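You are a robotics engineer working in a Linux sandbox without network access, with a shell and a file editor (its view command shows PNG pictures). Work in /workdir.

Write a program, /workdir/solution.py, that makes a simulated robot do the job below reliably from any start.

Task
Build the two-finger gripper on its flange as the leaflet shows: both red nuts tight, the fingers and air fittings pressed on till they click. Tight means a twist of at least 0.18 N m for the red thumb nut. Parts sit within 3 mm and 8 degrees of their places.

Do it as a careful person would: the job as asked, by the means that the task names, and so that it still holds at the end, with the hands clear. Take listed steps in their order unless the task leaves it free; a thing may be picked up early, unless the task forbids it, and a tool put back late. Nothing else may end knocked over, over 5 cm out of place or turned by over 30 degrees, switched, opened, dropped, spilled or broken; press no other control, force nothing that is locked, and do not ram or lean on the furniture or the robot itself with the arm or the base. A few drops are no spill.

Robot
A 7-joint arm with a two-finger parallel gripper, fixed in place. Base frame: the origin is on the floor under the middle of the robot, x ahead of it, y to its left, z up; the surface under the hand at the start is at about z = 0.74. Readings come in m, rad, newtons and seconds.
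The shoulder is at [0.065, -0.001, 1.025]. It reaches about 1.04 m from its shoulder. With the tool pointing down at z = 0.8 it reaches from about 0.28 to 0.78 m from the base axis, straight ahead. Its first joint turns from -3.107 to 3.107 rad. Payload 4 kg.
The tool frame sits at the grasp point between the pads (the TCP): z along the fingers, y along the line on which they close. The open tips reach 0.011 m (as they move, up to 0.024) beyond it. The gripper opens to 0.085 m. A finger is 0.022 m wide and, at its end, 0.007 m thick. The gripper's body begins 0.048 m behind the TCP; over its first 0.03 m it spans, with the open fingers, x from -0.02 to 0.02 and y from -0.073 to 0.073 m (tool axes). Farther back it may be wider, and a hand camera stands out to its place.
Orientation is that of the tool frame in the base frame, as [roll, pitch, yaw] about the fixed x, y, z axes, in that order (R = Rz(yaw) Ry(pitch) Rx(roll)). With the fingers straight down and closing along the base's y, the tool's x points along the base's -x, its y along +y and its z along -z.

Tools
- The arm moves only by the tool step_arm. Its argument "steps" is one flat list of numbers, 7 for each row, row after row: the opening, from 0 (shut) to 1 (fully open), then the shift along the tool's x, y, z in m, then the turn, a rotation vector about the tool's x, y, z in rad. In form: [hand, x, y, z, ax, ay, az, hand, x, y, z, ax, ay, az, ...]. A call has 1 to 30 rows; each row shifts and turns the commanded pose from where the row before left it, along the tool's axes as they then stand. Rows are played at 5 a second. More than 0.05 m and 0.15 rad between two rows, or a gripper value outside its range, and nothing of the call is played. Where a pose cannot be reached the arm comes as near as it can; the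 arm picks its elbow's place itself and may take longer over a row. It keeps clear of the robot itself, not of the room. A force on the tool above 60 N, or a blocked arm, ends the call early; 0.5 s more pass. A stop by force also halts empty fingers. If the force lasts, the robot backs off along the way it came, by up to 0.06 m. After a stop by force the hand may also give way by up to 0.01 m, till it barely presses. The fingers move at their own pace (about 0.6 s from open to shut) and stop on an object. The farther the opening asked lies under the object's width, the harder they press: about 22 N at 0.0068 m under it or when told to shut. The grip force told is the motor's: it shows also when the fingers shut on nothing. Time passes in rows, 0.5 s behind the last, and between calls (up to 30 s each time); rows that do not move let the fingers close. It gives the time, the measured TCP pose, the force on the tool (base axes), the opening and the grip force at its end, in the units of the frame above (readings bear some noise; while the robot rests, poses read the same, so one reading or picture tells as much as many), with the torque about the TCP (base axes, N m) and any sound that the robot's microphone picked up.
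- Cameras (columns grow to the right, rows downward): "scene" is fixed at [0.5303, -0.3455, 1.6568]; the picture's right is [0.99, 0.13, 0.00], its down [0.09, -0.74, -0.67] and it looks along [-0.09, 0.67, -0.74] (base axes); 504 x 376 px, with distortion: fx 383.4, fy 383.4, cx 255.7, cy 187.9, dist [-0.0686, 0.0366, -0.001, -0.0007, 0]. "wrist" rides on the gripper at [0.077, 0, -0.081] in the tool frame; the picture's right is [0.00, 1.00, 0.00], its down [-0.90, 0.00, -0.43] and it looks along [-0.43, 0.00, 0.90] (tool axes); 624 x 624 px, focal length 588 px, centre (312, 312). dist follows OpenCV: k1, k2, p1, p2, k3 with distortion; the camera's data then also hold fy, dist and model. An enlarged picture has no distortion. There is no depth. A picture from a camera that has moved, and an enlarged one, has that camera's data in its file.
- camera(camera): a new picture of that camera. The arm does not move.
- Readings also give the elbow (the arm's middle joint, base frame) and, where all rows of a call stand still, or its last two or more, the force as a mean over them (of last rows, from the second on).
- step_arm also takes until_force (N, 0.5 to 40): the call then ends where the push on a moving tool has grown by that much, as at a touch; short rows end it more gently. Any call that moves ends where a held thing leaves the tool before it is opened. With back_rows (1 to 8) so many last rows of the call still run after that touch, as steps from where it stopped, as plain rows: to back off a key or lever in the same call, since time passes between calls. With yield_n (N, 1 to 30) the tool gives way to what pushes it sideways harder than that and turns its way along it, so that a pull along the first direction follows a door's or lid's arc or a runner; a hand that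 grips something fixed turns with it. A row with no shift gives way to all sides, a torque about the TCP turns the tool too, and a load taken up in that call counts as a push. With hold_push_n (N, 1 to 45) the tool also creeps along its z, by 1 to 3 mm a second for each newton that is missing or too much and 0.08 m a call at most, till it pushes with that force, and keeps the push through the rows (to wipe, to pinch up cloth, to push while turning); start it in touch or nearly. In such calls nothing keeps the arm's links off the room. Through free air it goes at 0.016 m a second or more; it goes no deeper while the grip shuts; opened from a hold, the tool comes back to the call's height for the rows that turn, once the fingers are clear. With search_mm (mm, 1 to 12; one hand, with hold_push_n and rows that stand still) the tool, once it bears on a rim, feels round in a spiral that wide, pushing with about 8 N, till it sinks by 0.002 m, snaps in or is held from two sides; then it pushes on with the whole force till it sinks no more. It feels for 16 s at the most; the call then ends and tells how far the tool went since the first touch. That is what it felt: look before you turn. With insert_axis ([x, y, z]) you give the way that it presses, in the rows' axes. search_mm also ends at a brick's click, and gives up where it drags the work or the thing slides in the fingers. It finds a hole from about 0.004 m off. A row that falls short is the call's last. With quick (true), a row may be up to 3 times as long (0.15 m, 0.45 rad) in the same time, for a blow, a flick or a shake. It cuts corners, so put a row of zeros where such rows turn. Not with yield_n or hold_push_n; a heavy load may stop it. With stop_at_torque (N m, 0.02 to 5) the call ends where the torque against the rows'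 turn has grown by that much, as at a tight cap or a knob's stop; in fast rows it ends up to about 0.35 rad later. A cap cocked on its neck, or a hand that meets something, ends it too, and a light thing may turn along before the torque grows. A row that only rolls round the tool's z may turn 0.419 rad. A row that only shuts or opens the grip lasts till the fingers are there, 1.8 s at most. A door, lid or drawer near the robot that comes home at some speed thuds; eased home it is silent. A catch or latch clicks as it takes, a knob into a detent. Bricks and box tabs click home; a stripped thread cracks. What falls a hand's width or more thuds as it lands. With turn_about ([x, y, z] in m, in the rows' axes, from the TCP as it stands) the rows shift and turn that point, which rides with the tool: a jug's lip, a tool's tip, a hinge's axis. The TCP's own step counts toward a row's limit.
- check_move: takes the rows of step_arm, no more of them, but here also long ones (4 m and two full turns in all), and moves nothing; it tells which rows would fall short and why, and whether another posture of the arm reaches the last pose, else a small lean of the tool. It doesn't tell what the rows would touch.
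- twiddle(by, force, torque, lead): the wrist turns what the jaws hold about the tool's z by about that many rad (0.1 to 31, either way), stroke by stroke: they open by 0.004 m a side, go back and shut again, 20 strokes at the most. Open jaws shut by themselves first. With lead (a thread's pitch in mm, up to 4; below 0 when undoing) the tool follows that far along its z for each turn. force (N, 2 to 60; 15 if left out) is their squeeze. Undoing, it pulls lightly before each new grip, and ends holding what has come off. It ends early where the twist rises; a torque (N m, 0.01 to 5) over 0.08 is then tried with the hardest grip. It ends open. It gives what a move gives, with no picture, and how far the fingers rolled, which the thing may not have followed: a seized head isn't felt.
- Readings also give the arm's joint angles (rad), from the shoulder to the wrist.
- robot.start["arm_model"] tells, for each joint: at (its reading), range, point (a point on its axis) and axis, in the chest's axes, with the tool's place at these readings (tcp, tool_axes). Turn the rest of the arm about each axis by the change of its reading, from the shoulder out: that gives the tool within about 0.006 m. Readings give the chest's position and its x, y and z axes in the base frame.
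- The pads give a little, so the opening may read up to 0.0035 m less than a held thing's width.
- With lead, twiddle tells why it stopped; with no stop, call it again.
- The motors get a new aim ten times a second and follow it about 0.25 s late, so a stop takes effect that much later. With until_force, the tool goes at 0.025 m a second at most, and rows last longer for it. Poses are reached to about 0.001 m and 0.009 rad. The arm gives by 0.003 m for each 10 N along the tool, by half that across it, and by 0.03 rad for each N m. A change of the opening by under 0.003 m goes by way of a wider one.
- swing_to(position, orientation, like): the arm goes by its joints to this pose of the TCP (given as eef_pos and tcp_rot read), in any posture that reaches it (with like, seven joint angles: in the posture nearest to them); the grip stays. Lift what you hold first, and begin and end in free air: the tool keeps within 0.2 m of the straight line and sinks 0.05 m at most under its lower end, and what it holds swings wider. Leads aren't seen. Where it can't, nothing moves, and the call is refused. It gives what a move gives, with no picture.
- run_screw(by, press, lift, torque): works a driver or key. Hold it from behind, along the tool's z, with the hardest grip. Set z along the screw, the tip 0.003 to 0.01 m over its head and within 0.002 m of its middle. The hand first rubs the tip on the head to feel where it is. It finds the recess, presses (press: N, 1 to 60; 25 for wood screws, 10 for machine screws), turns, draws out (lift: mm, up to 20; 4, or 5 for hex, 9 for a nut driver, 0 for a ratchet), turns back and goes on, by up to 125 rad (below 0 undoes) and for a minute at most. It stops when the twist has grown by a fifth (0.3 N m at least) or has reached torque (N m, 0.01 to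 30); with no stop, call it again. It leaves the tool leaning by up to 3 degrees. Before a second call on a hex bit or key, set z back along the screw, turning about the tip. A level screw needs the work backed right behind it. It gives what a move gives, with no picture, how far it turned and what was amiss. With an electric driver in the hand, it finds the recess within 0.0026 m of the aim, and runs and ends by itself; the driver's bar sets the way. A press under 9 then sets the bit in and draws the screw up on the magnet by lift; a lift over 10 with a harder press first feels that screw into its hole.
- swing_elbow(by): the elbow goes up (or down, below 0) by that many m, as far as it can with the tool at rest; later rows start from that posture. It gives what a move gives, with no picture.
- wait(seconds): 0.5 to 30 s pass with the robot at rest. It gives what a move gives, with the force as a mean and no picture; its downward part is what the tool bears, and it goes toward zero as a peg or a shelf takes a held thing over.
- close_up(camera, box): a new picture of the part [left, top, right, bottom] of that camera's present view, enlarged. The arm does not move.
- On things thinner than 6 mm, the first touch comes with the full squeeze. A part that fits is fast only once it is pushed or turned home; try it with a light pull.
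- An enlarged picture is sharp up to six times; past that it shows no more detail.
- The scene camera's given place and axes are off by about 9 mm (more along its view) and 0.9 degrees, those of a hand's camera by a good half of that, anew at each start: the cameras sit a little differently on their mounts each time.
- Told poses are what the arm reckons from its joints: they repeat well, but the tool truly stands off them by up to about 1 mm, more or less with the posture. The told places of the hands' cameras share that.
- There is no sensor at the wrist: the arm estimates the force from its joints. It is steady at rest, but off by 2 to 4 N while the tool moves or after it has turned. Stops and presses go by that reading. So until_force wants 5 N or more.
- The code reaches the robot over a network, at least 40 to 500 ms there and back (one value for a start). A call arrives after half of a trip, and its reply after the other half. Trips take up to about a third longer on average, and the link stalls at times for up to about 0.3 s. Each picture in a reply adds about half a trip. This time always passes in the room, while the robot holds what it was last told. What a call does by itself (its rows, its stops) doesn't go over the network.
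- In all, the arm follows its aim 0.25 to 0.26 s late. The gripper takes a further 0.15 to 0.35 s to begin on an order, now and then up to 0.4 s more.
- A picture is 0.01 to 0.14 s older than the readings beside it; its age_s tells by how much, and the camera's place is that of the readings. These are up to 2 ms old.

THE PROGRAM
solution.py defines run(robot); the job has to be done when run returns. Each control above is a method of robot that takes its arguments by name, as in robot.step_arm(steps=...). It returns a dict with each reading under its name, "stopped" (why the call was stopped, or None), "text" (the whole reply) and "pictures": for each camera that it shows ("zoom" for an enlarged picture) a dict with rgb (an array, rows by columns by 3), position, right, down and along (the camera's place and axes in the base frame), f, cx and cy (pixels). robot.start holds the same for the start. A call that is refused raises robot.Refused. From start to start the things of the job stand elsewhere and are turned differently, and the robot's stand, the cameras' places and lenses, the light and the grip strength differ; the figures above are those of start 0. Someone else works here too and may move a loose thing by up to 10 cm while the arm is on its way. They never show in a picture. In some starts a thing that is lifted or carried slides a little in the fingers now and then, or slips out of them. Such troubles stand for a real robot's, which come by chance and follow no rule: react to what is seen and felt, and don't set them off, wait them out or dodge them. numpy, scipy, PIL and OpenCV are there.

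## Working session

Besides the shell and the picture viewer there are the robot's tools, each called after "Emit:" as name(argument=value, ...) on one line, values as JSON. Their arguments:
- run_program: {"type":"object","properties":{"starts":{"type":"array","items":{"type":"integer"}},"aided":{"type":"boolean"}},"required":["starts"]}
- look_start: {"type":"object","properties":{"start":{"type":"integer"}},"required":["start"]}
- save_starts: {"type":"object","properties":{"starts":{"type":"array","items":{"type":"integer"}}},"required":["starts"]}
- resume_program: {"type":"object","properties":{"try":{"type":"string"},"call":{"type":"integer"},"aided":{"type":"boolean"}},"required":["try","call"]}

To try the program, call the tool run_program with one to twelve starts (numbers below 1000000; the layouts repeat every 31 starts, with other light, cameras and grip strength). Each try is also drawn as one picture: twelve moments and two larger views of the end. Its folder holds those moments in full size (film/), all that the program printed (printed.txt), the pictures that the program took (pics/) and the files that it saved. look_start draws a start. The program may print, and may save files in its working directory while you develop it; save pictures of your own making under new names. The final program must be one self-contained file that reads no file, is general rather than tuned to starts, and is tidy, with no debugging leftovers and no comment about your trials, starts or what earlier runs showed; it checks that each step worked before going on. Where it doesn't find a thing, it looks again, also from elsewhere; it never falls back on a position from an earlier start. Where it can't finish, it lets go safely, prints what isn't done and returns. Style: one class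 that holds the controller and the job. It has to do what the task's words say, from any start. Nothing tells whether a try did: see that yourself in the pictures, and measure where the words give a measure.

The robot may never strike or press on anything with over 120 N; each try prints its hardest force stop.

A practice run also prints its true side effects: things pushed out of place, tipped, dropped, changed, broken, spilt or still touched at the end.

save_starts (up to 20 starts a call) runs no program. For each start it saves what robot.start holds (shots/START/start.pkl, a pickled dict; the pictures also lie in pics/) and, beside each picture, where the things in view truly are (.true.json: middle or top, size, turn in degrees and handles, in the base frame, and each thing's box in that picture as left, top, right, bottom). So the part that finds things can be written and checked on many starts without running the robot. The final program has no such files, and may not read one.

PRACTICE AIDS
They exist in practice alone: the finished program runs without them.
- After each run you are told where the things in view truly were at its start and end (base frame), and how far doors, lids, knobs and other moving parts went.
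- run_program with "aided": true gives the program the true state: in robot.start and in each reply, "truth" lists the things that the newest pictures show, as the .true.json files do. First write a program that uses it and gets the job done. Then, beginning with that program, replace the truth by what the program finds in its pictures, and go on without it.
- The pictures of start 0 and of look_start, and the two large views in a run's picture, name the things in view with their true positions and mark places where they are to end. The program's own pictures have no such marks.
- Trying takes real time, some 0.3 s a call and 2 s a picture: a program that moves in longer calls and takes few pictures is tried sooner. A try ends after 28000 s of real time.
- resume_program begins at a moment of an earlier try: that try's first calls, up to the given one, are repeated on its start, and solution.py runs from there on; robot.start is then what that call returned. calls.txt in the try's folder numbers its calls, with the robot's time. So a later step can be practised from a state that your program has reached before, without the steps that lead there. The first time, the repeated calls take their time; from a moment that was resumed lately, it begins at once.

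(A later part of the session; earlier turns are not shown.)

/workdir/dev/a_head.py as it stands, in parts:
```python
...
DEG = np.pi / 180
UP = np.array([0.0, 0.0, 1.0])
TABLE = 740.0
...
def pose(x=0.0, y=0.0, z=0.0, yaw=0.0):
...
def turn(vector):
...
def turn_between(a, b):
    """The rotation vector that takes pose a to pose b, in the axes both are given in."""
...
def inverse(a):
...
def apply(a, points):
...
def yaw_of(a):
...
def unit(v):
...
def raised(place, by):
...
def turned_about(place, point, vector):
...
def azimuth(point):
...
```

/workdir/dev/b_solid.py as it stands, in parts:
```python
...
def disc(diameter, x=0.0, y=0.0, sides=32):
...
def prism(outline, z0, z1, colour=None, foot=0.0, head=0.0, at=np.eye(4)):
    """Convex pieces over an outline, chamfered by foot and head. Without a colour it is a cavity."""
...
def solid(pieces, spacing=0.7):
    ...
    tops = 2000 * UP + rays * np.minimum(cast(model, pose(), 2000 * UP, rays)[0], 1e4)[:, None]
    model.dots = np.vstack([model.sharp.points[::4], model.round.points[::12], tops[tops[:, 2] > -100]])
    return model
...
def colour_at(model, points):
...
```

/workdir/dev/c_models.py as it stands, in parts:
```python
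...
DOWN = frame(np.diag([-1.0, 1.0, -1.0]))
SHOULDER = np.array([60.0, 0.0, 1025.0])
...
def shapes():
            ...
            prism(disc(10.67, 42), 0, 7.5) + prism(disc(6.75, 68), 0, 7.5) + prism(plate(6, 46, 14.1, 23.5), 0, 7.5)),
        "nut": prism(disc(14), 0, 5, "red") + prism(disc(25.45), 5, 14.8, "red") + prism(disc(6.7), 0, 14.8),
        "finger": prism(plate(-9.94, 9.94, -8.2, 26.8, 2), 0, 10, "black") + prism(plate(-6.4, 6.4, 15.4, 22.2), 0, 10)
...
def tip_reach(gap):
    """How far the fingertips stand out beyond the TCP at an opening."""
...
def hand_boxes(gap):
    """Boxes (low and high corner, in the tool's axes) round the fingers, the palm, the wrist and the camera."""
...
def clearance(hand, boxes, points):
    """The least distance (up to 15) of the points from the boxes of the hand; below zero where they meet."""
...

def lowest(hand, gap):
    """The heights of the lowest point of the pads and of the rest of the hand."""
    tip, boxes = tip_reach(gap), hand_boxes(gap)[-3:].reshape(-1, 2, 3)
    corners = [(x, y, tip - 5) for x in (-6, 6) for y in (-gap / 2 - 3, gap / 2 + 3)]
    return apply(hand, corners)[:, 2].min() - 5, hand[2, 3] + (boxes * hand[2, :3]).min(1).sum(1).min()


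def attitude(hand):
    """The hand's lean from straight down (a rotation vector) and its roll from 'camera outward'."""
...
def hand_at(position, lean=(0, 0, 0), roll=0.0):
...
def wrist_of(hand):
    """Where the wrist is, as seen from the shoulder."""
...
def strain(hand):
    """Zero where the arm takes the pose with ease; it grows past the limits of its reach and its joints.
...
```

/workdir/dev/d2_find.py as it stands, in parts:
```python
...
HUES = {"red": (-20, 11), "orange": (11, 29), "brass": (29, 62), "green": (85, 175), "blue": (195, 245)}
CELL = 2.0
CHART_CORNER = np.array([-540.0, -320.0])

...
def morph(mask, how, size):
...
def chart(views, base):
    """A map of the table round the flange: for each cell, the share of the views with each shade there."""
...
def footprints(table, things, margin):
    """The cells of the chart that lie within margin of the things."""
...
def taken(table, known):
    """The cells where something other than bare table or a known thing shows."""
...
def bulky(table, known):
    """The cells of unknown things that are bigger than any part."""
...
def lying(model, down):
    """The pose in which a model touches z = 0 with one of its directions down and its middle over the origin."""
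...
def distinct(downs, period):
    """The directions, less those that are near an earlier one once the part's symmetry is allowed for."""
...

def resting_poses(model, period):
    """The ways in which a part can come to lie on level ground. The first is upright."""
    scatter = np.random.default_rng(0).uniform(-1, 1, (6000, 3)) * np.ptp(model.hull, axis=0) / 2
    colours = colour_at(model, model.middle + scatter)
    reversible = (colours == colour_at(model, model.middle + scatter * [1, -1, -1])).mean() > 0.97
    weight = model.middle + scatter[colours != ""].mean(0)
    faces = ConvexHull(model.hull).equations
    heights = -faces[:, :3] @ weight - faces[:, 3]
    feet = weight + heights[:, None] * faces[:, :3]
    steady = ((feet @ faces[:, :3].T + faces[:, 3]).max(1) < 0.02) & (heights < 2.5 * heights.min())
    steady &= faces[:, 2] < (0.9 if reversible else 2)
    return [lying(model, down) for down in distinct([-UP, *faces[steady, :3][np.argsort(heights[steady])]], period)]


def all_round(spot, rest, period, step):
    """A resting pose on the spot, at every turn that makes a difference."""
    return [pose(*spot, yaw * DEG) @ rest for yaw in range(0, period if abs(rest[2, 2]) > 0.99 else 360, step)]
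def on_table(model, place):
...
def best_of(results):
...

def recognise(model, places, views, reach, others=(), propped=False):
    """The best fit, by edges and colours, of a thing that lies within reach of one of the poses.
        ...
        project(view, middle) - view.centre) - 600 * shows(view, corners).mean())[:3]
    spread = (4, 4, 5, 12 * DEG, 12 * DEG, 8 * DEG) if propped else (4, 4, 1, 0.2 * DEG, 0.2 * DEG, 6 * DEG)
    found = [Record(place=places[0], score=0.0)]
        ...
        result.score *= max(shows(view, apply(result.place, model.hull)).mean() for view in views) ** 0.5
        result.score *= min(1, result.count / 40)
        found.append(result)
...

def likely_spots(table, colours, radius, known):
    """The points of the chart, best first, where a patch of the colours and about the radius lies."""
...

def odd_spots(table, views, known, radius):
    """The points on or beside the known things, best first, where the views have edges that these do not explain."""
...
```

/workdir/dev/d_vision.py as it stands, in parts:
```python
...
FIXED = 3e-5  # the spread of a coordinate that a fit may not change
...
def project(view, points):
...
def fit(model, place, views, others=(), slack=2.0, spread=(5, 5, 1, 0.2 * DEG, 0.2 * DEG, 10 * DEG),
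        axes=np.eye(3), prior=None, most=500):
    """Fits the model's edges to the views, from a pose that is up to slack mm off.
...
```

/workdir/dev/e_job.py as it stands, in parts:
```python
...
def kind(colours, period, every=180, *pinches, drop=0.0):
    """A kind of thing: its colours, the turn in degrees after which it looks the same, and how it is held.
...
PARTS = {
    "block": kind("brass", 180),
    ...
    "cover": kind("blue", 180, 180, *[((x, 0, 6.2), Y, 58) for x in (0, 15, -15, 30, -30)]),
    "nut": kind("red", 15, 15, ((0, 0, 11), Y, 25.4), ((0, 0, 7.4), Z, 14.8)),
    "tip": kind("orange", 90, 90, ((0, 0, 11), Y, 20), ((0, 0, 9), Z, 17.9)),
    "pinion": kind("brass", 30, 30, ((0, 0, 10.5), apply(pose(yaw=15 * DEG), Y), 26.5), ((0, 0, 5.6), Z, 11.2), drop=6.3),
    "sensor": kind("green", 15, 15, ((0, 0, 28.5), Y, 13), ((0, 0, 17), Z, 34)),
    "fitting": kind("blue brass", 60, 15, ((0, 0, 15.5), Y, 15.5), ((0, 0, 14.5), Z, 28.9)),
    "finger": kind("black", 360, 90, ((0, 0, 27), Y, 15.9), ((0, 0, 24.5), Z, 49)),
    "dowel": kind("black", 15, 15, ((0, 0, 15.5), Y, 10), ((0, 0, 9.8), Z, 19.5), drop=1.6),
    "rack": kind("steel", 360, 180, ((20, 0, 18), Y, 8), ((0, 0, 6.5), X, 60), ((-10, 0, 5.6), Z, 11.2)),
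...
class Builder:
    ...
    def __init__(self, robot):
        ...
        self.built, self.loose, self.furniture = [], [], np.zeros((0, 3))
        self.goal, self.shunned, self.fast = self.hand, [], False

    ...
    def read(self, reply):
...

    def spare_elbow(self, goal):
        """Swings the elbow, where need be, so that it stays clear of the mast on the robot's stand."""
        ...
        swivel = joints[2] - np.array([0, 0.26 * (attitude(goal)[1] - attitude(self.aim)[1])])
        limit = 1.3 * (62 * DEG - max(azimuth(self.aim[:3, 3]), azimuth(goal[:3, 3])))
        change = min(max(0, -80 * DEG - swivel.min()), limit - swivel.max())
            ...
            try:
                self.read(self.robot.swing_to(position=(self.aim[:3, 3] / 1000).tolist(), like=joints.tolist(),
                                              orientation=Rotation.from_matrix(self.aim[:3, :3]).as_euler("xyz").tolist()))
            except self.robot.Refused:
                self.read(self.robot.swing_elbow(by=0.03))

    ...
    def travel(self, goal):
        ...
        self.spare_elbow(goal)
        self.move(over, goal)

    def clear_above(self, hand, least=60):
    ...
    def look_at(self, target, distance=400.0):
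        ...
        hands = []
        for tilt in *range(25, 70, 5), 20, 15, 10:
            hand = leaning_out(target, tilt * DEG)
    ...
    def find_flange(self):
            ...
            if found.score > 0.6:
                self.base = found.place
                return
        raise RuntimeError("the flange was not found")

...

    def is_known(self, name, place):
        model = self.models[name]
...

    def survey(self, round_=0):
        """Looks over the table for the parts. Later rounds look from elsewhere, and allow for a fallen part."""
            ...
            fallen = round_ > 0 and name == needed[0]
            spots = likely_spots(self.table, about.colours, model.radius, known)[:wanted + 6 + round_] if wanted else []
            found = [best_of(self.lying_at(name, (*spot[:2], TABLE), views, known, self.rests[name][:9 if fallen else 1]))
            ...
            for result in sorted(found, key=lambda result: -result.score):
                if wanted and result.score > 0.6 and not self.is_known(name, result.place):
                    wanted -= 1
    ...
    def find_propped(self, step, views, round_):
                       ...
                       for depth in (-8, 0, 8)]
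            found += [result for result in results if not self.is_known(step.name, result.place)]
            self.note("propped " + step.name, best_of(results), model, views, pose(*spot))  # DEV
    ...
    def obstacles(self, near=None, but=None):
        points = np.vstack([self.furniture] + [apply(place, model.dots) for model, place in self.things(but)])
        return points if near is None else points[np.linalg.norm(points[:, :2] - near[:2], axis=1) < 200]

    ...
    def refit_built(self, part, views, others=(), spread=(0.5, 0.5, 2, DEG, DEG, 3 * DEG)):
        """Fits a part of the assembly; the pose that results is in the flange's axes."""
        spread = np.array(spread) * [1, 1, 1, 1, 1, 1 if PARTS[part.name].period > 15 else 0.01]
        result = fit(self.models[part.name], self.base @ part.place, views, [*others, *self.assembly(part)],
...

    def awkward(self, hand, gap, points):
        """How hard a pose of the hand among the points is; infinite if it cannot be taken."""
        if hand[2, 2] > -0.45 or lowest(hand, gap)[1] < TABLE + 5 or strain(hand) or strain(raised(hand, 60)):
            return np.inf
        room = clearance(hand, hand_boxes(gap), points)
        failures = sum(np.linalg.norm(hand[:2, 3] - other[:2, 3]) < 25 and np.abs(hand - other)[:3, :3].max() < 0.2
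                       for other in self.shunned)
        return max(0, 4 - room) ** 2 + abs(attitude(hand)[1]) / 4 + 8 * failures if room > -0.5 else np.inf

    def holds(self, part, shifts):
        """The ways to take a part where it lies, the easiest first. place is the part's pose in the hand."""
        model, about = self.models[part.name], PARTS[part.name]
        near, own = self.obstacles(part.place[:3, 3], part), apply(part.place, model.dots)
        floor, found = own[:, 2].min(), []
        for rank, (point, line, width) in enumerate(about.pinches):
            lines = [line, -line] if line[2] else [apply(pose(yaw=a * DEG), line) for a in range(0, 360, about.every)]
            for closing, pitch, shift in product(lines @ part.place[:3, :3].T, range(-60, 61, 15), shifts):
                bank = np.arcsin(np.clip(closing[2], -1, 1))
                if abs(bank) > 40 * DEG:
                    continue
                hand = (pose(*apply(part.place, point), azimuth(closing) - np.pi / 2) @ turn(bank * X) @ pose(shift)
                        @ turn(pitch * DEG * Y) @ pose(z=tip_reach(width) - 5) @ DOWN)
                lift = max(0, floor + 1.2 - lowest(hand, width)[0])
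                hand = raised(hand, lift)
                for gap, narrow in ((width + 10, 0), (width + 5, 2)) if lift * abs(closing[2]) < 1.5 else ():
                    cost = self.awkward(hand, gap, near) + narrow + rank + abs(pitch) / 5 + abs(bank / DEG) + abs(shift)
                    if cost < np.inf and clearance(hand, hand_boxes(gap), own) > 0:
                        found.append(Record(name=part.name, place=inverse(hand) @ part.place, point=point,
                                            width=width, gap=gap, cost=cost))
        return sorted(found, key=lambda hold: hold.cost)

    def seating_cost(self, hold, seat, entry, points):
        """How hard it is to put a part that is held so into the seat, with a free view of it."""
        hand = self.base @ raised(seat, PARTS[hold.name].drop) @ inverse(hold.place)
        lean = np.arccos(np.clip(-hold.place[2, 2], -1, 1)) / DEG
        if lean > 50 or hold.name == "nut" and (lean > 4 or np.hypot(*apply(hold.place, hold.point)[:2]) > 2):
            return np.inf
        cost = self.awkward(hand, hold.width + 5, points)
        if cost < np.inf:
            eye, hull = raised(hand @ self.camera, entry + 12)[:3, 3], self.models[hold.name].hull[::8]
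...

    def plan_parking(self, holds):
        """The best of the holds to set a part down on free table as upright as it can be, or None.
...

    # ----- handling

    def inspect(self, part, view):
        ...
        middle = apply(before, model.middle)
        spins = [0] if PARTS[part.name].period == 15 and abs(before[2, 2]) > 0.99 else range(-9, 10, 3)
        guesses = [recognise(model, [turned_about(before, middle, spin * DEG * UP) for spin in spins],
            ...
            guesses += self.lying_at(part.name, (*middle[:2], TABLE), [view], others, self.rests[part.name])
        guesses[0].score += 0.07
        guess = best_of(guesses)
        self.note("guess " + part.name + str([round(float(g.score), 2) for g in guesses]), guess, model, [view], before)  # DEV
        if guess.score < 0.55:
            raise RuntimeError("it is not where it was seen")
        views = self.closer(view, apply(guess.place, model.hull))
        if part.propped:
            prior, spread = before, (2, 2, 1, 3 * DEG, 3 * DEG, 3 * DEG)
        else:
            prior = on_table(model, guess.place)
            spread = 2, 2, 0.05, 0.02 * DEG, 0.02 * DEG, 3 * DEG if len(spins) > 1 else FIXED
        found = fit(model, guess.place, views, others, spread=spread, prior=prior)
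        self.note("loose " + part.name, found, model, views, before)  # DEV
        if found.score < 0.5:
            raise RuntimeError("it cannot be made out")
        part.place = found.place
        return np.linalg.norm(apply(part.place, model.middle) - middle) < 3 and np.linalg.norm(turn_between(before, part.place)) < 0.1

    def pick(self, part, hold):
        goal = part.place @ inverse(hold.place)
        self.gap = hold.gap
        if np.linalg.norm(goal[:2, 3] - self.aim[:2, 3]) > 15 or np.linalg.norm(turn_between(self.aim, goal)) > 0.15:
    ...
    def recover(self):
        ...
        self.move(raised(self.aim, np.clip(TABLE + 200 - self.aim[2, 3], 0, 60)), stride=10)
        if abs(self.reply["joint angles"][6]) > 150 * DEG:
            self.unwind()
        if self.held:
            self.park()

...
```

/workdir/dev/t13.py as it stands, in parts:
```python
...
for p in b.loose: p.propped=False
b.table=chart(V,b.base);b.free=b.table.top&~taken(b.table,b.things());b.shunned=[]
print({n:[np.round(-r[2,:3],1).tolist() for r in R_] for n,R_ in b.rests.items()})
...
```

View /tmp/m.png

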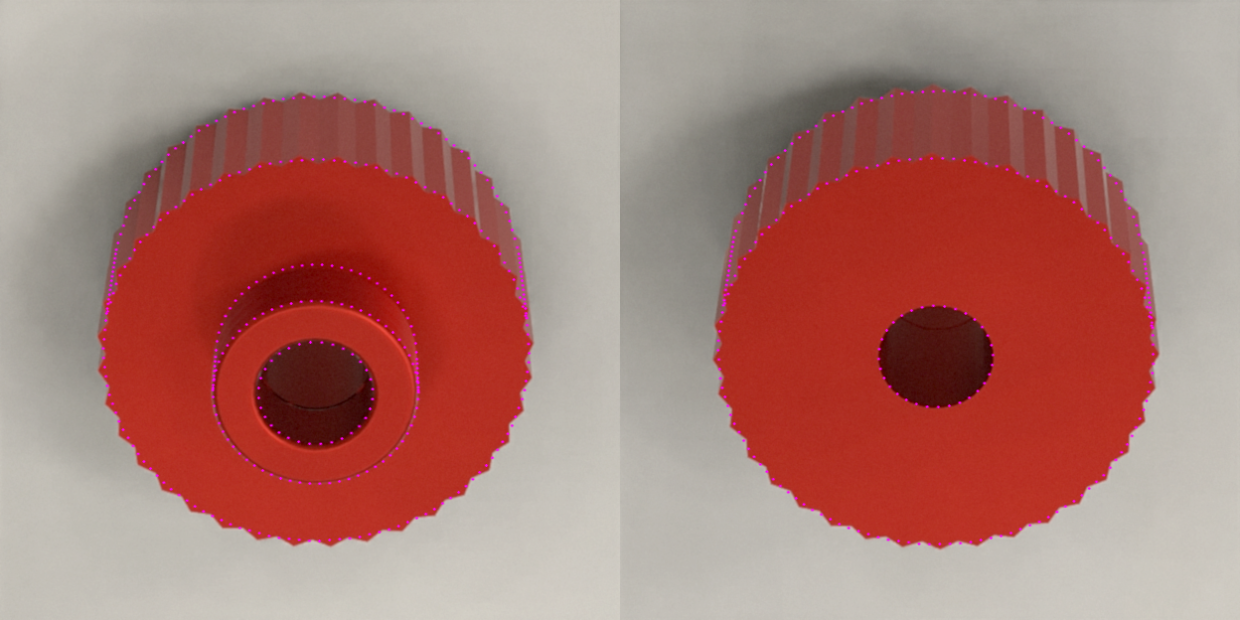

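```bash
cd /workdir/dev; python - <<'E'
from ed import *
C='/workdir/dev/c_models.py';B='/workdir/dev/b_solid.py'
sub(C,'prism(disc(14), 0, 5, "red") + prism(disc(25.45), 5, 14.8, "red")','prism(disc(11.9), 0, 4.8, "red") + prism(disc(25.45), 4.8, 14.8, "red")')
between(C,"def lowest(hand, gap):","def attitude",'''def lowest(hand, gap):
    """The heights of the lowest point of the pads and of the rest of the hand."""
    heights = hand[2, 3] + (hand_boxes(gap).reshape(-1, 2, 3) * hand[2, :3]).min(1).sum(1)
    return heights[[0, 4]].min(), heights[-3:].min()


''')
sub(B,'''    model.dots = np.vstack''','''    scatter = np.random.default_rng(0).uniform(corners.min(0), corners.max(0), (1500, 3))
    model.inner = scatter[colour_at(model, scatter) != ""]
    model.dots = np.vstack''')
between(F,"def resting_poses","def all_round",'''def resting_poses(model, period):
    """The ways in which a part can come to lie on level ground. The first is upright."""
    flipped = turned_about(pose(), model.middle, (np.pi, 0, 0))
    reversible = (colour_at(model, model.inner) == colour_at(model, apply(flipped, model.inner))).mean() > 0.95
    weight, faces = model.inner.mean(0), ConvexHull(model.hull).equations
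    heights = -faces[:, :3] @ weight - faces[:, 3]
    feet = weight + heights[:, None] * faces[:, :3]
    steady = ((feet @ faces[:, :3].T + faces[:, 3]).max(1) < 0.02) & (heights < 2.5 * heights.min())
    steady &= faces[:, 2] < (0.9 if reversible else 2)
    downs = [-UP, *faces[steady, :3][np.argsort(heights[steady])]]
    if period == ROUND:
        downs = [np.array([np.hypot(x, y), 0, z]) for x, y, z in downs]
    return [lying(model, down) for down in distinct(downs, period)]


''')
sub(F,"CELL = 2.0\n","ROUND = 15  # the period, in degrees, that is given to a round part\nCELL = 2.0\n")
sub(F,'''def recognise(model''','''def overlap(model, place, others):
    """The share of a thing's material that would lie within the table or the others."""
    points = apply(place, model.inner[:150])
    sunk = points[:, 2] < TABLE - 1
    for body, at in others:
        if np.linalg.norm(apply(at, body.middle) - points.mean(0)) < body.radius + model.radius:
            sunk |= colour_at(body, apply(inverse(at), points)) != ""
    return sunk.mean()


def recognise(model''')
sub(F,"else (4, 4, 1, 0.2 * DEG, 0.2 * DEG, 6 * DEG)","else (4, 4, 0.05, 0.05 * DEG, 0.05 * DEG, 6 * DEG)")
sub(F,"result.score *= min(1, result.count / 40)","result.score *= min(1, result.count / 40) * np.clip(1.2 - 2 * overlap(model, result.place, others), 0, 1)")
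for n in "nut","sensor","dowel": pass
sub(J,'kind("red", 15, 15','kind("red", ROUND, 15');sub(J,'kind("green", 15, 15','kind("green", ROUND, 15');sub(J,'kind("black", 15, 15','kind("black", ROUND, 15')
sub(J,"period > 15","period > ROUND",0);sub(J,"period == 15","period == ROUND",0)
between(J,"    def awkward","    def seating_cost",'''    def awkward(self, hand, gap, points):
        """How hard a pose of the hand among the points is; infinite if it cannot be taken."""
        pad, rest = lowest(hand, gap)
        if hand[2, 2] > -0.45 or pad < TABLE - 1.5 or rest < TABLE + 5 or strain(hand) or strain(raised(hand, 60)):
            return np.inf
        room = clearance(hand, hand_boxes(gap), points)
        failures = sum(np.linalg.norm(hand[:2, 3] - other[:2, 3]) < 25 and np.abs(hand - other)[:3, :3].max() < 0.2
                       for other in self.shunned)
        return max(0, 4 - room) ** 2 + abs(attitude(hand)[1]) / 4 + 8 * failures if room > -0.5 else np.inf

    def holds(self, part, shifts=(0, -4, 4, -7, 7)):
        """The ways to take a part where it lies, the easiest first. place is the part's pose in the hand.

        The pinch lies 5 mm behind the ends of the pads, less where the ground is in the way, and
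        one of the shifts off their middle.
        """
        model, about = self.models[part.name], PARTS[part.name]
        near, own = self.obstacles(part.place[:3, 3], part), apply(part.place, model.dots)
        floor, found = own[:, 2].min(), []
        for rank, (point, line, width) in enumerate(about.pinches):
            lines = [line, -line] if line[2] else [apply(pose(yaw=a * DEG), line) for a in range(0, 360, about.every)]
            for closing, pitch, shift in product(lines @ part.place[:3, :3].T, range(-60, 61, 15), shifts):
                bank = np.arcsin(np.clip(closing[2], -1, 1))
                if abs(bank) > (40 if part.propped else 20) * DEG:
                    continue
                hand = (pose(*apply(part.place, point), azimuth(closing) - np.pi / 2) @ turn(bank * X)
                        @ turn(pitch * DEG * Y) @ pose(shift, 0, tip_reach(width) - 5) @ DOWN)
                hand = raised(hand, max(0, floor + 1 - lowest(hand, width)[0]))
                x, y, z = apply(inverse(hand) @ part.place, point)
                cover = min(11 - abs(x), tip_reach(width) - z)
                for gap, narrow in ((width + 10, 0), (width + 5, 2)) if cover > 1.5 and abs(y) < 1.5 else ():
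                    cost = (self.awkward(hand, gap, near) + narrow + rank + 3 * (5 - cover)
                            + abs(pitch) / 5 + abs(bank / DEG) + abs(shift) / 2)
                    if cost < np.inf and clearance(hand, hand_boxes(gap), own) > 0:
                        found.append(Record(name=part.name, place=inverse(hand) @ part.place, point=point,
                                            width=width, gap=gap, cost=cost))
        return sorted(found, key=lambda hold: hold.cost)

''')
between(J,"    def plan_parking","    # ----- handling",'''    def parkings(self, holds, rest, spot):
        """For each turn on a spot of the table, the best of the holds to set a part down in a resting pose."""
        points, tried, best = self.obstacles(spot), set(), {}
        spins = [rest @ pose(yaw=a * DEG) for a in range(0, 360, 360 if rest[2, 2] > 0.99 else PARTS[holds[0].name].period)]
        for hold in holds:
            slopes = [(spun @ inverse(hold.place))[2] for spun in spins]
            k = min(range(len(spins)), key=lambda k: (round(abs(slopes[k][1]), 1), slopes[k][2]))
            key = hold.width, *np.round(slopes[k] * [20, 20, 20, 1])
            for yaw in range(0, 360, 30) if key not in tried and abs(slopes[k][1]) < 0.5 else ():
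                place, least = pose(*spot, yaw * DEG) @ spins[k], best[yaw].cost if yaw in best else np.inf
                cost = hold.cost + 10 * abs(place[:2, 2] @ unit(spot[:2]))
                if cost < least:
                    cost += self.awkward(place @ inverse(hold.place), hold.width + 10, points)
                if cost < least:
                    best[yaw] = Record(cost=cost, hold=hold, seat=None, place=place)
            tried.add(key)
        return sorted(best.values(), key=lambda plan: plan.cost)

    def plan_parking(self, holds, least=None):
        """The best way to set a part down as upright as it can be (at least so much), or None.

        A part that has to stay lying is laid so that the next grip can get it more upright.
        """
        for name in {hold.name for hold in holds}:
            rests = [rest for rest in self.rests[name] if least is None or rest[2, 2] > least]
            for rest, spot in product(sorted(rests, key=lambda rest: -round(rest[2, 2], 1)),
                                      self.free_spots(self.models[name].radius)):
                for plan in self.parkings(holds, rest, spot)[:4]:
                    if rest[2, 2] > 0.99 or least is not None or self.plan_parking(
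                            self.holds(Record(name=name, place=plan.place, propped=False)), rest[2, 2] + 0.3):
                        return plan
        return None

    def plan(self, part, step):
        """How to take a part: straight to its seat, else to a better place on the table; None if neither."""
        if part.place[2, 2] > 0.99:
            holds = self.holds(part, shifts=(0,))
            plan = self.plan_seating(holds, step) or self.plan_parking(holds, 0.99)
            if plan:
                return plan
        return self.plan_parking(self.holds(part), 0.99 if part.place[2, 2] > 0.99 else None)

''')
between(J,"        guesses[0].score += 0.07","    def pick(",'''        guess = best_of(guesses)
        self.note("guess " + part.name + str([round(float(g.score), 2) for g in guesses]), guess, model, [view], before)  # DEV
        fits = []
        if guess.score > 0.55:
            views = self.closer(view, apply(guess.place, model.hull))
            spread = (2, 2, 1, 3 * DEG, 3 * DEG, 3 * DEG) if part.propped else (
                2, 2, 0.05, 0.02 * DEG, 0.02 * DEG, 3 * DEG if len(spins) > 1 else FIXED)
            fits = [fit(model, rival.place, views, others, spread=spread,
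                        prior=before if part.propped else on_table(model, rival.place))
                    for rival in guesses if rival.score > guess.score - 0.2]
        found = max(fits, key=lambda result: (result.score - 0.45) * result.count, default=None)
        if found: self.note("loose " + part.name + str([(round(float(g.score), 2), g.count) for g in fits]).replace(" ", ""), found, model, views, before)  # DEV
        if not found or found.score < 0.55:
            self.vain.append((part.name, middle))
            raise RuntimeError("it is not where it was seen")
        part.place = found.place
        return (np.linalg.norm(apply(part.place, model.middle) - middle) < 3
                and np.linalg.norm(turn_between(before, part.place)) < 0.1)

''')
sub(J,"self.goal, self.shunned, self.fast = self.hand, [], False","self.goal, self.shunned, self.vain, self.fast = self.hand, [], [], False")
between(J,"    def is_known","    def survey",'''    def is_new(self, name, result):
        """Whether a fit is neither a known thing nor a faint likeness that was looked into in vain."""
        model = self.models[name]
        middles = [apply(at, model.middle) for body, at in self.things() if body is model]
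        middles += [middle for other, middle in self.vain if other == name and result.score < 0.8]
        return all(np.linalg.norm(middle - apply(result.place, model.middle)) > model.radius / 2 for middle in middles)

''')
sub(J,"not self.is_known(name, result.place)","self.is_new(name, result)")
sub(J,"if not self.is_known(step.name, result.place)","if self.is_new(step.name, result)")
sub(J,"for tilt in *range(25, 70, 5), 20, 15, 10:","for tilt in sorted(range(0, 70, 5), key=lambda tilt: abs(tilt - 26)):")
sub(J,"max(azimuth(self.aim[:3, 3]), azimuth(goal[:3, 3]))","max(azimuth(wrist_of(hand) + SHOULDER) for hand in (self.aim, goal))")
sub(J,"        self.move(over, goal)\n","        self.move(over, goal, stride=30 if self.held else 40)\n")
sub(J,'''                self.base = found.place
                return
        raise''','''                self.base = fit(self.models["flange"], found.place, views).place
                return
        raise''')
E
sed -i 's/b.shunned=\[\]/b.shunned=[];b.vain=[]/' t13.py; time python t13.py 1
```

```text
{'block': [[-0.0, -0.0, -1.0]], 'housing': [[-0.0, -0.0, -1.0], [0.0, -0.0, 1.0]], 'cover': [[-0.0, -0.0, -1.0], [0.0, -0.0, 1.0]], 'nut': [[-0.0, -0.0, -1.0], [0.0, -0.0, 1.0], [0.6, -0.0, -0.8], [1.0, -0.0, -0.0]], 'tip': [[-0.0, -0.0, -1.0], [0.0, -0.0, 1.0], [-0.0, -1.0, -0.0], [0.7, -0.7, -0.0]], 'pinion': [[-0.0, -0.0, -1.0], [-0.7, -0.7, -0.0]], 'sensor': [[-0.0, -0.0, -1.0], [1.0, -0.0, -0.0]], 'fitting': [[-0.0, -0.0, -1.0], [-0.0, -1.0, -0.0], [0.0, -0.0, 1.0]], 'finger': [[-0.0, -0.0, -1.0], [1.0, -0.0, 0.1], [-1.0, -0.0, 0.1], [-0.0, -1.0, 0.0], [-0.0, 0.9, 0.5], [0.4, 0.8, 0.5]], 'dowel': [[-0.0, -0.0, -1.0], [1.0, -0.0, -0.0]], 'rack': [[-0.0, -0.0, -1.0], [-0.0, 1.0, -0.0], [-0.0, -1.0, -0.0]]}
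housing [-0. -0. -1.] seat 0s
housing [ 0. -0.  1.] RAKE | RAKE | RAKE 0s
pinion [-0. -0. -1.] seat 0s
pinion [-0.7 -0.7 -0. ] 0/0>0.0 30/60>1.0 seat | 30/60>1.0 seat | 0/0>0.0 30/60>1.0 seat 3s
rack [-0. -0. -1.] seat 0s
rack [-0.  1. -0.] RAKE | RAKE | RAKE 10s
rack [-0. -1. -0.] 0/0>0.0 60/30>1.0 seat | 0/0>0.0 60/30>1.0 seat | 0/0>0.0 60/30>1.0 seat 3s
dowel [-0. -0. -1.] seat 1s
dowel [ 1. -0. -0.] 30/60>1.0 seat | 30/60>1.0 seat | 30/60>1.0 seat 2s
cover [-0. -0. -1.] RAKE 0s
cover [ 0. -0.  1.] RAKE | RAKE | RAKE 0s
nut [-0. -0. -1.] seat 0s
nut [ 0. -0.  1.] 60/30>0.0 0/0>0.0 30/60>1.0 seat | 60/30>0.0 0/0>0.0 30/60>1.0 seat | 60/30>0.0 0/0>0.0 30/60>1.0 seat 35s
nut [ 0.6 -0.  -0.8] 0/35>1.0 seat | 0/35>1.0 seat | 0/35>1.0 seat 3s
nut [ 1. -0. -0.] 0/0>0.0 30/60>1.0 seat | 0/0>0.0 0/0>0.0 30/60>1.0 seat | 0/0>0.0 30/60>1.0 seat 41s
finger [-0. -0. -1.] seat 0s
finger [ 1.  -0.   0.1] 0/0>-0.1 60/34>1.0 seat | 60/34>1.0 seat | 0/0>-0.1 60/34>1.0 seat 2s
finger [-1.  -0.   0.1] 60/30>-0.0 30/61>1.0 seat | 0/0>-0.1 60/34>1.0 seat | 0/0>-0.1 60/34>1.0 seat 10s
finger [-0. -1.  0.] 30/61>1.0 seat | 0/0>-0.0 30/61>1.0 seat | 30/61>1.0 seat 1s
finger [-0.   0.9  0.5] RAKE | RAKE | RAKE 21s
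finger [0.4 0.8 0.5] RAKE | RAKE | RAKE 0s
tip [-0. -0. -1.] seat 0s
tip [ 0. -0.  1.] 0/0>-1.0 60/30>0.0 30/60>1.0 seat | 0/0>-1.0 60/30>0.0 30/60>1.0 seat | 0/0>-1.0 60/30>0.0 30/60>1.0 seat 11s
tip [-0. -1. -0.] 0/0>0.0 30/60>1.0 seat | 30/60>1.0 seat | 30/60>1.0 seat 2s
tip [ 0.7 -0.7 -0. ] 30/15>0.0 30/60>1.0 seat | 30/15>0.0 30/60>1.0 seat | 30/15>0.0 30/60>1.0 seat 3s
fitting [-0. -0. -1.] seat 1s
fitting [-0. -1. -0.] 0/0>0.0 30/60>1.0 seat | 30/60>1.0 seat | 30/60>1.0 seat 4s
fitting [ 0. -0.  1.] 60/30>0.0 30/60>1.0 seat | 30/60>0.0 30/60>1.0 seat | 30/60>0.0 30/60>1.0 seat 15s
sensor [-0. -0. -1.] seat 0s
sensor [ 1. -0. -0.] 30/30>0.0 30/59>1.0 seat | 45/44>1.0 seat | 30/1>0.0 30/59>1.0 seat 4s
real	2m58.983s
user	2m47.987s
sys	0m0.553s
```

```bash
cd /workdir/dev; python - <<'E'
from ed import *
B='/workdir/dev/b_solid.py'
sub(B,"(1500, 3)","(5000, 3)")
sub(J,"pad < TABLE - 1.5 or","pad < TABLE - 7 or")
sub(J,"return max(0, 4 - room) ** 2 + abs(attitude(hand)[1]) / 4 + 8 * failures if room > -0.5 else np.inf",
"""lean, roll = attitude(hand)
        cost = max(0, 4 - room) ** 2 + 2 * max(0, TABLE - pad) + np.linalg.norm(lean) / DEG / 5 + abs(roll) / 4
        return cost + 8 * failures if room > -0.5 else np.inf""")
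sub(J,'''                    cost = (self.awkward(hand, gap, near) + narrow + rank + 3 * (5 - cover)
                            + abs(pitch) / 5 + abs(bank / DEG) + abs(shift) / 2)''','''                    cost = self.awkward(hand, gap, near) + narrow + rank + 3 * (5 - cover) + abs(bank / DEG) + abs(shift) / 2''')
between(J,"        if part.place[2, 2] > 0.99:\n            holds","    # ----- handling",'''        if part.place[2, 2] < 0.99:
            return self.plan_parking(self.holds(part))
        for shifts in (0,), (-4, 4, -7, 7):
            holds = self.holds(part, shifts)
            plan = self.plan_seating(holds, step) or self.plan_parking(holds, 0.99)
            if plan:
                return plan
        return None

''')
E
cat > t17.py <<'E'
exec(open('/workdir/dev/ld.py').read())
b,L=builder_at('022_start0',6);b.vain=[];b.shunned=[]
for p in b.loose: p.propped=False
part=[p for p in b.loose if p.name=='cover'][0];print(part.place[:3,3],yaw_of(part.place)/DEG,azimuth(part.place[:3,3])/DEG)
for h in b.holds(part)[:8]:
    H=part.place@inverse(h.place);print(h.cost,h.point,np.round(apply(h.place,h.point),1),np.arccos(-H[2,2])/DEG,attitude(H)[1]/DEG,lowest(H,h.width))
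E
python t17.py; grep "PLAN cover" ../runs/02[23]*/dev.txt | cut -c1-170
```

```text
[856.17 271.52 740.21] 169.5407248533878 17.595616032679857
14.22952931901283 (0, 0, 6.2) [-7.5  0.  15.3] 30.00021185084287 -28.119244393848057 (np.float64(741.0015382526482), np.float64(794.8684963949189))
14.716557187498173 (0, 0, 6.2) [-5.2  0.  16.6] 30.00021185084287 -28.19774070732765 (np.float64(741.0015382526481), np.float64(794.8684963949188))
14.769540783487475 (0, 0, 6.2) [ 7.5 -0.  15.3] 30.00021185084287 151.88075560615195 (np.float64(741.0015382526482), np.float64(764.5714354886552))
15.18642308073668 (15, 0, 6.2) [-7.5  0.  15.3] 30.00021185084287 -28.577016436652947 (np.float64(741.0015382526482), np.float64(794.8684963949189))
15.2558836424122 (0, 0, 6.2) [ 5.2 -0.  16.6] 30.00021185084287 151.80225929267223 (np.float64(741.0015382526481), np.float64(764.5714354886551))
15.640443093497923 (15, 0, 6.2) [-5.2  0.  16.6] 30.00021185084287 -28.657874361903577 (np.float64(741.0015382526482), np.float64(794.8684963949189))
15.722439730526062 (15, 0, 6.2) [ 7.5 -0.  15.3] 30.00021185084287 151.42298356334706 (np.float64(741.0015382526482), np.float64(764.5714354886552))
16.17575412477633 (15, 0, 6.2) [ 5.2 -0.  16.6] 30.00021185084287 151.34212563809632 (np.float64(741.0015382526482), np.float64(764.5714354886552))
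../runs/022_start0/dev.txt:#167 PLAN cover t 314.8 at [856. 272. 740.] up 1.00 cost 6.1/16.4 gap 68 pt [0, 0, 6.2] lean 30/30 roll -28/-81 
../runs/022_start15/dev.txt:#182 PLAN cover none [846. 263. 740.]
../runs/022_start15/dev.txt:#221 PLAN cover t 376.4 at [825. 243. 740.] up 1.00 cost 7.2/16.1 gap 68 pt [15, 0, 6.2] lean 30/30 roll -56/101 
../runs/022_start4/dev.txt:#166 PLAN cover t 267.7 at [ 609. -196.  740.] up 1.00 cost 0.1/3.1 gap 68 pt [0, 0, 6.2] lean 0/0 roll 28/85 
../runs/023_start2/dev.txt:#754 PLAN cover t 1272.6 at [593. 218. 740.] up 1.00 cost 0.1/3.4 gap 68 pt (0, 0, 6.2) lean 0/0 roll 3/-85 
```

```bash
cd /workdir/dev; time python t13.py 2 | cut -c1-700
```

```text
{'block': [[-0.0, -0.0, -1.0]], 'housing': [[-0.0, -0.0, -1.0], [0.0, -0.0, 1.0]], 'cover': [[-0.0, -0.0, -1.0], [0.0, -0.0, 1.0]], 'nut': [[-0.0, -0.0, -1.0], [0.0, -0.0, 1.0], [0.6, -0.0, -0.8], [1.0, -0.0, -0.0]], 'tip': [[-0.0, -0.0, -1.0], [0.0, -0.0, 1.0], [1.0, -0.0, -0.0], [0.7, -0.7, -0.0]], 'pinion': [[-0.0, -0.0, -1.0], [0.7, 0.7, 0.0]], 'sensor': [[-0.0, -0.0, -1.0], [1.0, -0.0, -0.0]], 'fitting': [[-0.0, -0.0, -1.0], [0.9, -0.5, -0.0], [0.0, -0.0, 1.0]], 'finger': [[-0.0, -0.0, -1.0], [1.0, -0.0, 0.1], [-1.0, -0.0, 0.1], [-0.0, -1.0, 0.0], [-0.0, 0.9, 0.5], [0.4, 0.8, 0.5]], 'dowel': [[-0.0, -0.0, -1.0], [1.0, -0.0, -0.0]], 'rack': [[-0.0, -0.0, -1.0], [-0.0, 1.0, -0.0], [-0.0, 
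housing [-0. -0. -1.] seat 0s
housing [ 0. -0.  1.] RAKE | RAKE | RAKE 0s
pinion [-0. -0. -1.] seat 0s
pinion [0.7 0.7 0. ] 60/30>1.0 seat | 30/60>1.0 seat | 0/0>-0.0 30/60>1.0 seat 3s
rack [-0. -0. -1.] seat 0s
rack [-0.  1. -0.] 0/0>0.0 60/30>1.0 seat | 60/30>1.0 seat | 0/0>0.0 60/30>1.0 seat 2s
rack [-0. -1. -0.] 30/60>1.0 seat | 30/60>1.0 seat | 30/60>1.0 seat 1s
dowel [-0. -0. -1.] seat 1s
dowel [ 1. -0. -0.] 60/30>1.0 seat | 0/0>0.0 30/60>1.0 seat | 30/60>1.0 seat 3s
cover [-0. -0. -1.] 60/60>1.0 seat 0s
cover [ 0. -0.  1.] RAKE | RAKE | RAKE 0s
nut [-0. -0. -1.] seat 0s
nut [ 0. -0.  1.] 60/30>0.0 0/0>0.0 30/60>1.0 seat | 60/30>0.0 0/0>0.0 30/60>1.0 seat | 60/30>0.0 0/0>0.0 30/60>1.0 seat 33s
nut [ 0.6 -0.  -0.8] 15/20>1.0 seat | 15/20>1.0 seat | 15/20>1.0 seat 2s
nut [ 1. -0. -0.] 0/0>0.0 0/0>0.0 30/60>1.0 seat | 60/30>1.0 seat | 0/0>0.0 30/60>1.0 seat 28s
finger [-0. -0. -1.] seat 0s
finger [ 1.  -0.   0.1] 60/30>-0.0 30/61>1.0 seat | 0/0>-0.1 60/34>1.0 seat | 0/0>-0.1 60/34>1.0 seat 5s
finger [-1.  -0.   0.1] 60/30>-0.0 30/61>1.0 seat | 0/0>-0.1 60/34>1.0 seat | 0/0>-0.1 60/34>1.0 seat 9s
finger [-0. -1.  0.] 0/0>-0.0 30/61>1.0 seat | 30/61>1.0 seat | 0/0>-0.0 30/61>1.0 seat 2s
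finger [-0.   0.9  0.5] RAKE | RAKE | RAKE 19s
finger [0.4 0.8 0.5] RAKE | RAKE | RAKE 0s
tip [-0. -0. -1.] seat 0s
tip [ 0. -0.  1.] 30/60>0.0 30/60>1.0 seat | 30/60>0.0 30/60>1.0 seat | 60/30>0.0 30/60>1.0 seat 4s
tip [ 1. -0. -0.] 30/60>1.0 seat | 30/60>1.0 seat | 0/0>0.0 30/60>1.0 seat 2s
tip [ 0.7 -0.7 -0. ] 30/15>0.0 30/60>1.0 seat | 30/15>0.0 30/60>1.0 seat | 30/15>0.0 30/60>1.0 seat 3s
fitting [-0. -0. -1.] seat 1s
fitting [ 0.9 -0.5 -0. ] 0/0>0.0 30/60>1.0 seat | 0/0>0.0 30/60>1.0 seat | 0/0>0.0 30/60>1.0 seat 5s
fitting [ 0. -0.  1.] 60/30>0.0 30/60>1.0 seat | 60/30>0.0 30/60>1.0 seat | 60/33>0.0 30/60>1.0 seat 13s
sensor [-0. -0. -1.] seat 0s
sensor [ 1. -0. -0.] 60/29>1.0 seat | 60/29>1.0 seat | 30/59>1.0 seat 2s
real	2m23.096s
user	2m21.470s
sys	0m0.408s
```

```bash
cd /workdir/dev; cat > t18.py <<'E'
exec(open('/workdir/dev/ld.py').read())
b,L=builder_at('023_start2',3);b.vain=[]
print([l[:60] for l in open('/workdir/runs/023_start2/dev.txt') if 'SURVEY' in l][:9])
ends=[i for i in range(len(L)) if L[i][0]=='camera']
ims=[]
for end in 278,547:
    V=survey_views(b,L,end);t=chart(V,b.base);b.loose=[p for p in b.loose if p.name in('block','housing','cover')];known=b.things()
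    sp=likely_spots(t,['steel'],b.models['rack'].radius,known);print(end,np.round(sp[:10,:2]).tolist())
    true=np.array([421,617,740.]);k=np.linalg.norm(t.cells[...,:2]-true[:2],axis=2);ij=np.unravel_index(k.argmin(),k.shape)
    im=np.stack([t.shares['steel'],bulky(t,known)*0.5,t.shares['busy']*.6],-1);im=(im*255).astype('u1').copy();cv2.circle(im,(int(ij[1]),int(ij[0])),20,(255,255,255),1);ims.append(np.rot90(im))
    r=b.lying_at('rack',true,V,known,b.rests['rack']);print([round(x.score,2) for x in r])
    v=min(V,key=lambda v:np.linalg.norm(project(v,true)-312));ims.append(cv2.resize(draw(v,[(b.models['rack'],best_of(r).place)]),(590,590)))
cv2.imwrite('/tmp/m.png',np.hstack([np.vstack(ims[:2]),np.vstack(ims[2:])])[...,::-1])
E
python t18.py
```

```text
['#42 SURVEY 0 cpu 10 block(150,411)0.95 housing(332,527)0.94 ', '#214 SURVEY 1 cpu 12 block(150,411)0.96 cover(593,218)0.98 n', '#315 SURVEY 1 cpu 59 block(150,411)0.96 cover(593,217)0.96 n', '#386 SURVEY 2 cpu 59 block(150,411)0.95 cover(592,218)0.98 n', '#437 SURVEY 3 cpu 35 block(150,411)0.94 cover(593,217)0.98 n', '#512 SURVEY 4 cpu 66 block(150,411)0.95 cover(592,217)0.95 n', '#547 SURVEY 5 cpu 12 block(150,411)0.95 cover(593,218)0.98 n', '#582 SURVEY 6 cpu 13 block(150,411)0.96 cover(593,218)0.97 n', '#683 SURVEY 1 cpu 7 block(150,411)0.95 cover(593,218)0.97 nu']
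278 [[870.0, 41.0], [569.0, 464.0], [665.0, -99.0], [717.0, -103.0], [649.0, 379.0], [747.0, -31.0], [321.0, 793.0], [837.0, 429.0], [264.0, 173.0], [182.0, 256.0]]
[np.float64(0.59), np.float64(0.92), np.float64(0.58)]
547 [[921.0, -10.0], [601.0, 439.0], [738.0, -203.0], [788.0, -123.0], [719.0, -101.0], [749.0, -29.0], [665.0, -99.0], [294.0, 766.0], [93.0, 506.0], [207.0, 227.0]]
[np.float64(0.59), np.float64(0.91), np.float64(0.57)]
```

View /tmp/m.png

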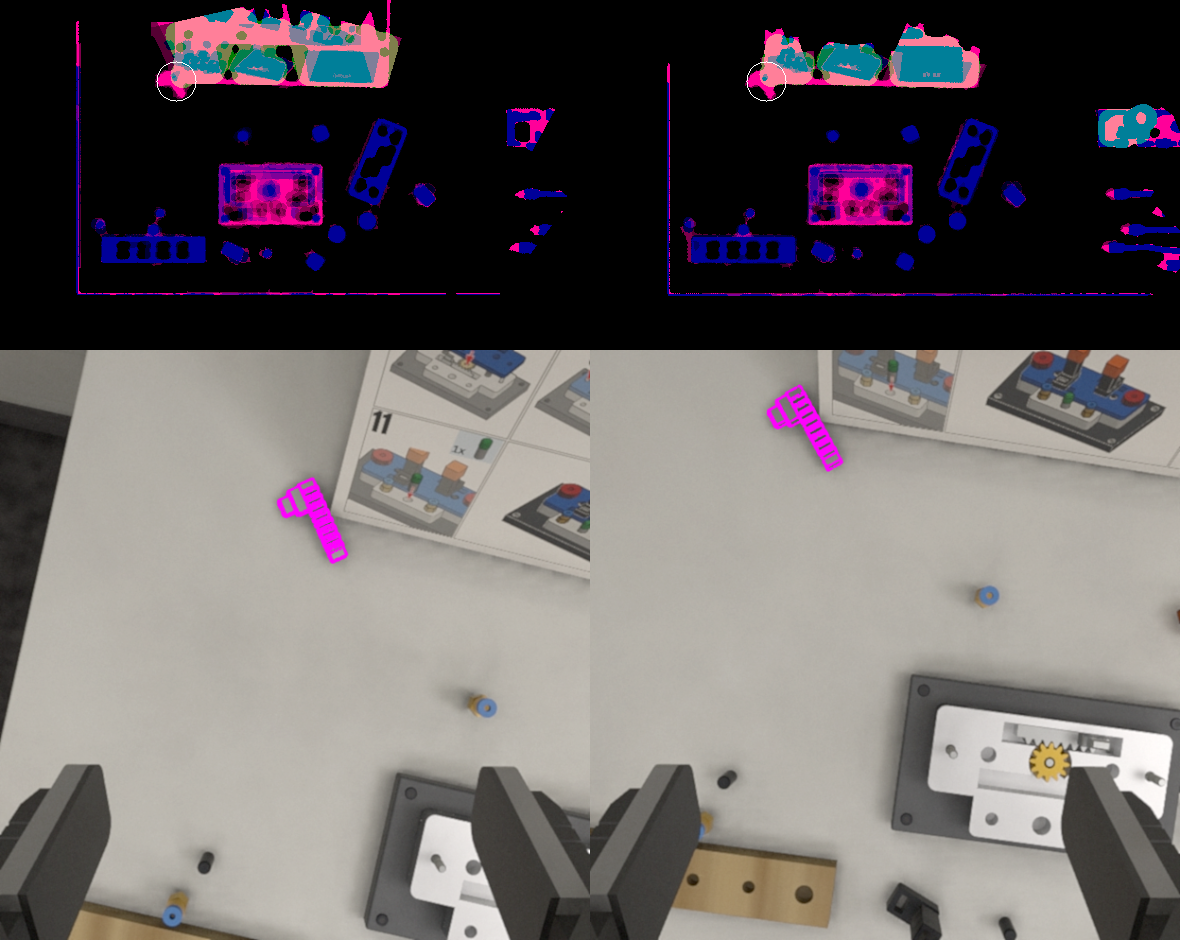

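```bash
cd /workdir/dev; python - <<'E'
from ed import *
between(F,"def likely_spots","def odd_spots",'''def likely_spots(table, colours, radius, known, most):
    """The points of the chart where a patch of the colours and about the radius lies, alone or against a bulky thing."""
    share = sum(table.shares[name] for name in colours) * ~footprints(table, known, 5)
    size, big, spots = radius / 3 / CELL, bulky(table, known) & (radius < 50), []
    for patches in share, share * ~big:
        heat = cv2.GaussianBlur(patches, (0, 0), size) - 0.9 * cv2.GaussianBlur(patches, (0, 0), 2.5 * size)
        peaks = (heat == ndimage.maximum_filter(heat, int(4 * size) | 1)) & (heat > 0.02)
        peaks &= ~morph(big, cv2.MORPH_ERODE, 14 / CELL)
        spots += [spot for spot in table.cells[peaks][np.argsort(-heat[peaks])][:most]
                  if all(np.linalg.norm(spot - other) > 5 for other in spots)]
    return spots


''')
sub(J,"known)[:wanted + 6 + round_] if wanted else []","known, wanted + 6 + round_) if wanted else []")
sub(J,"        return points if near is None else points[np.linalg.norm(points[:, :2] - near[:2], axis=1) < 200]",
"""        if near is None:
            return points
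        return points[np.linalg.norm(points[:, :2] - near[:2], axis=1) < 180 + 2.5 * (points[:, 2] - TABLE)]""")
sub(J,'''    def spare_elbow''','''    def swing(self, joints):
        """Keeps the hand's pose and takes the posture that is nearest to the joint angles."""
        angles = Rotation.from_matrix(self.aim[:3, :3]).as_euler("xyz")
        self.read(self.robot.swing_to(position=(self.aim[:3, 3] / 1000).tolist(), orientation=angles.tolist(),
                                      like=[float(angle) for angle in joints]))

    def untangle(self):
        """Brings a wrist that has flipped over or wound up back to its usual posture."""
        joints = self.reply["joint angles"]
        if abs(joints[4]) > 130 * DEG or joints[5] < 0:
            bearing = min(azimuth(self.aim[:3, 3]), 30 * DEG)
            self.move(raised(self.aim, max(0, TABLE + 150 - self.aim[2, 3])), stride=20)
            with suppress(RuntimeError):
                self.move(hand_at(apply(pose(yaw=bearing), (450, 0, TABLE + 330))))
            self.swing(np.r_[bearing, self.robot.start["joint angles"][1:6], 0])
        elif abs(joints[6]) > 150 * DEG:
            self.unwind()

    def spare_elbow''')
between(J,"                self.read(self.robot.swing_to(position=(self.aim[:3, 3] / 1000).tolist(), like=joints","            except self.robot.Refused:\n                self.read(self.robot.swing_elbow","                self.swing(joints)\n")
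sub(J,'''        if abs(self.reply["joint angles"][6]) > 150 * DEG:
            self.unwind()
        if self.held:
            self.park()''','''        self.untangle()
        if self.held:
            self.park()''')
E
sed -i "s/b.models\['rack'\].radius,known);print(end,np.round(sp\[:10,:2\]).tolist())/b.models['rack'].radius,known,8);print(end,np.round(np.array(sp)[:,:2]).astype(int).tolist())/" t18.py; python t18.py; cat t12.py
```

```text
['#42 SURVEY 0 cpu 10 block(150,411)0.95 housing(332,527)0.94 ', '#214 SURVEY 1 cpu 12 block(150,411)0.96 cover(593,218)0.98 n', '#315 SURVEY 1 cpu 59 block(150,411)0.96 cover(593,217)0.96 n', '#386 SURVEY 2 cpu 59 block(150,411)0.95 cover(592,218)0.98 n', '#437 SURVEY 3 cpu 35 block(150,411)0.94 cover(593,217)0.98 n', '#512 SURVEY 4 cpu 66 block(150,411)0.95 cover(592,217)0.95 n', '#547 SURVEY 5 cpu 12 block(150,411)0.95 cover(593,218)0.98 n', '#582 SURVEY 6 cpu 13 block(150,411)0.96 cover(593,218)0.97 n', '#683 SURVEY 1 cpu 7 block(150,411)0.95 cover(593,218)0.97 nu']
278 [[870, 41], [569, 464], [665, -99], [717, -103], [649, 379], [747, -31], [321, 793], [837, 429], [407, 636], [780, 429], [579, 452], [475, 715], [493, 544], [670, 556]]
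[np.float64(0.59), np.float64(0.92), np.float64(0.58)]
547 [[921, -10], [601, 439], [738, -203], [788, -123], [719, -101], [749, -29], [665, -99], [294, 766], [406, 634], [586, 447], [493, 544], [493, 677], [760, 364]]
[np.float64(0.59), np.float64(0.91), np.float64(0.57)]
exec(open('/workdir/dev/ld.py').read())
ims=[]
for run,end in ('022_start15',42),('022_start15',347),('022_start6',42),('022_start6',174),('022_start0',42),('022_start4',42):
    b,L=builder_at(run,0)
    if end==42: end=pickle.load(open(glob.glob(f'/workdir/runs/{run}*')[0]+'/state00.pkl','rb'))[0]
    V=survey_views(b,L,end);tb=chart(V,b.base);known=b.things()
    S=tb.shares;im=np.stack([S['black'],S['busy']*.7,bulky(tb,known)],-1);im[~tb.top]=.3
    P=furniture(tb,known);q=apply(inverse(b.base),P);ij=((q[:,:2]-CHART_CORNER)/CELL).astype(int);ok=(ij>=0).all(1)&(ij<im.shape[:2]).all(1)
    im[ij[ok,0],ij[ok,1]]=(1,1,0)
    ims.append((im*255).astype('u1').transpose(1,0,2)[::-1])
    if '15' in run: print([(i,np.round(s[:2])) for i,s in enumerate(likely_spots(tb,['black'],b.models['finger'].radius,b.assembly())) if np.linalg.norm(s[:2]-(420,180))<40])
sheet(ims,2)
```

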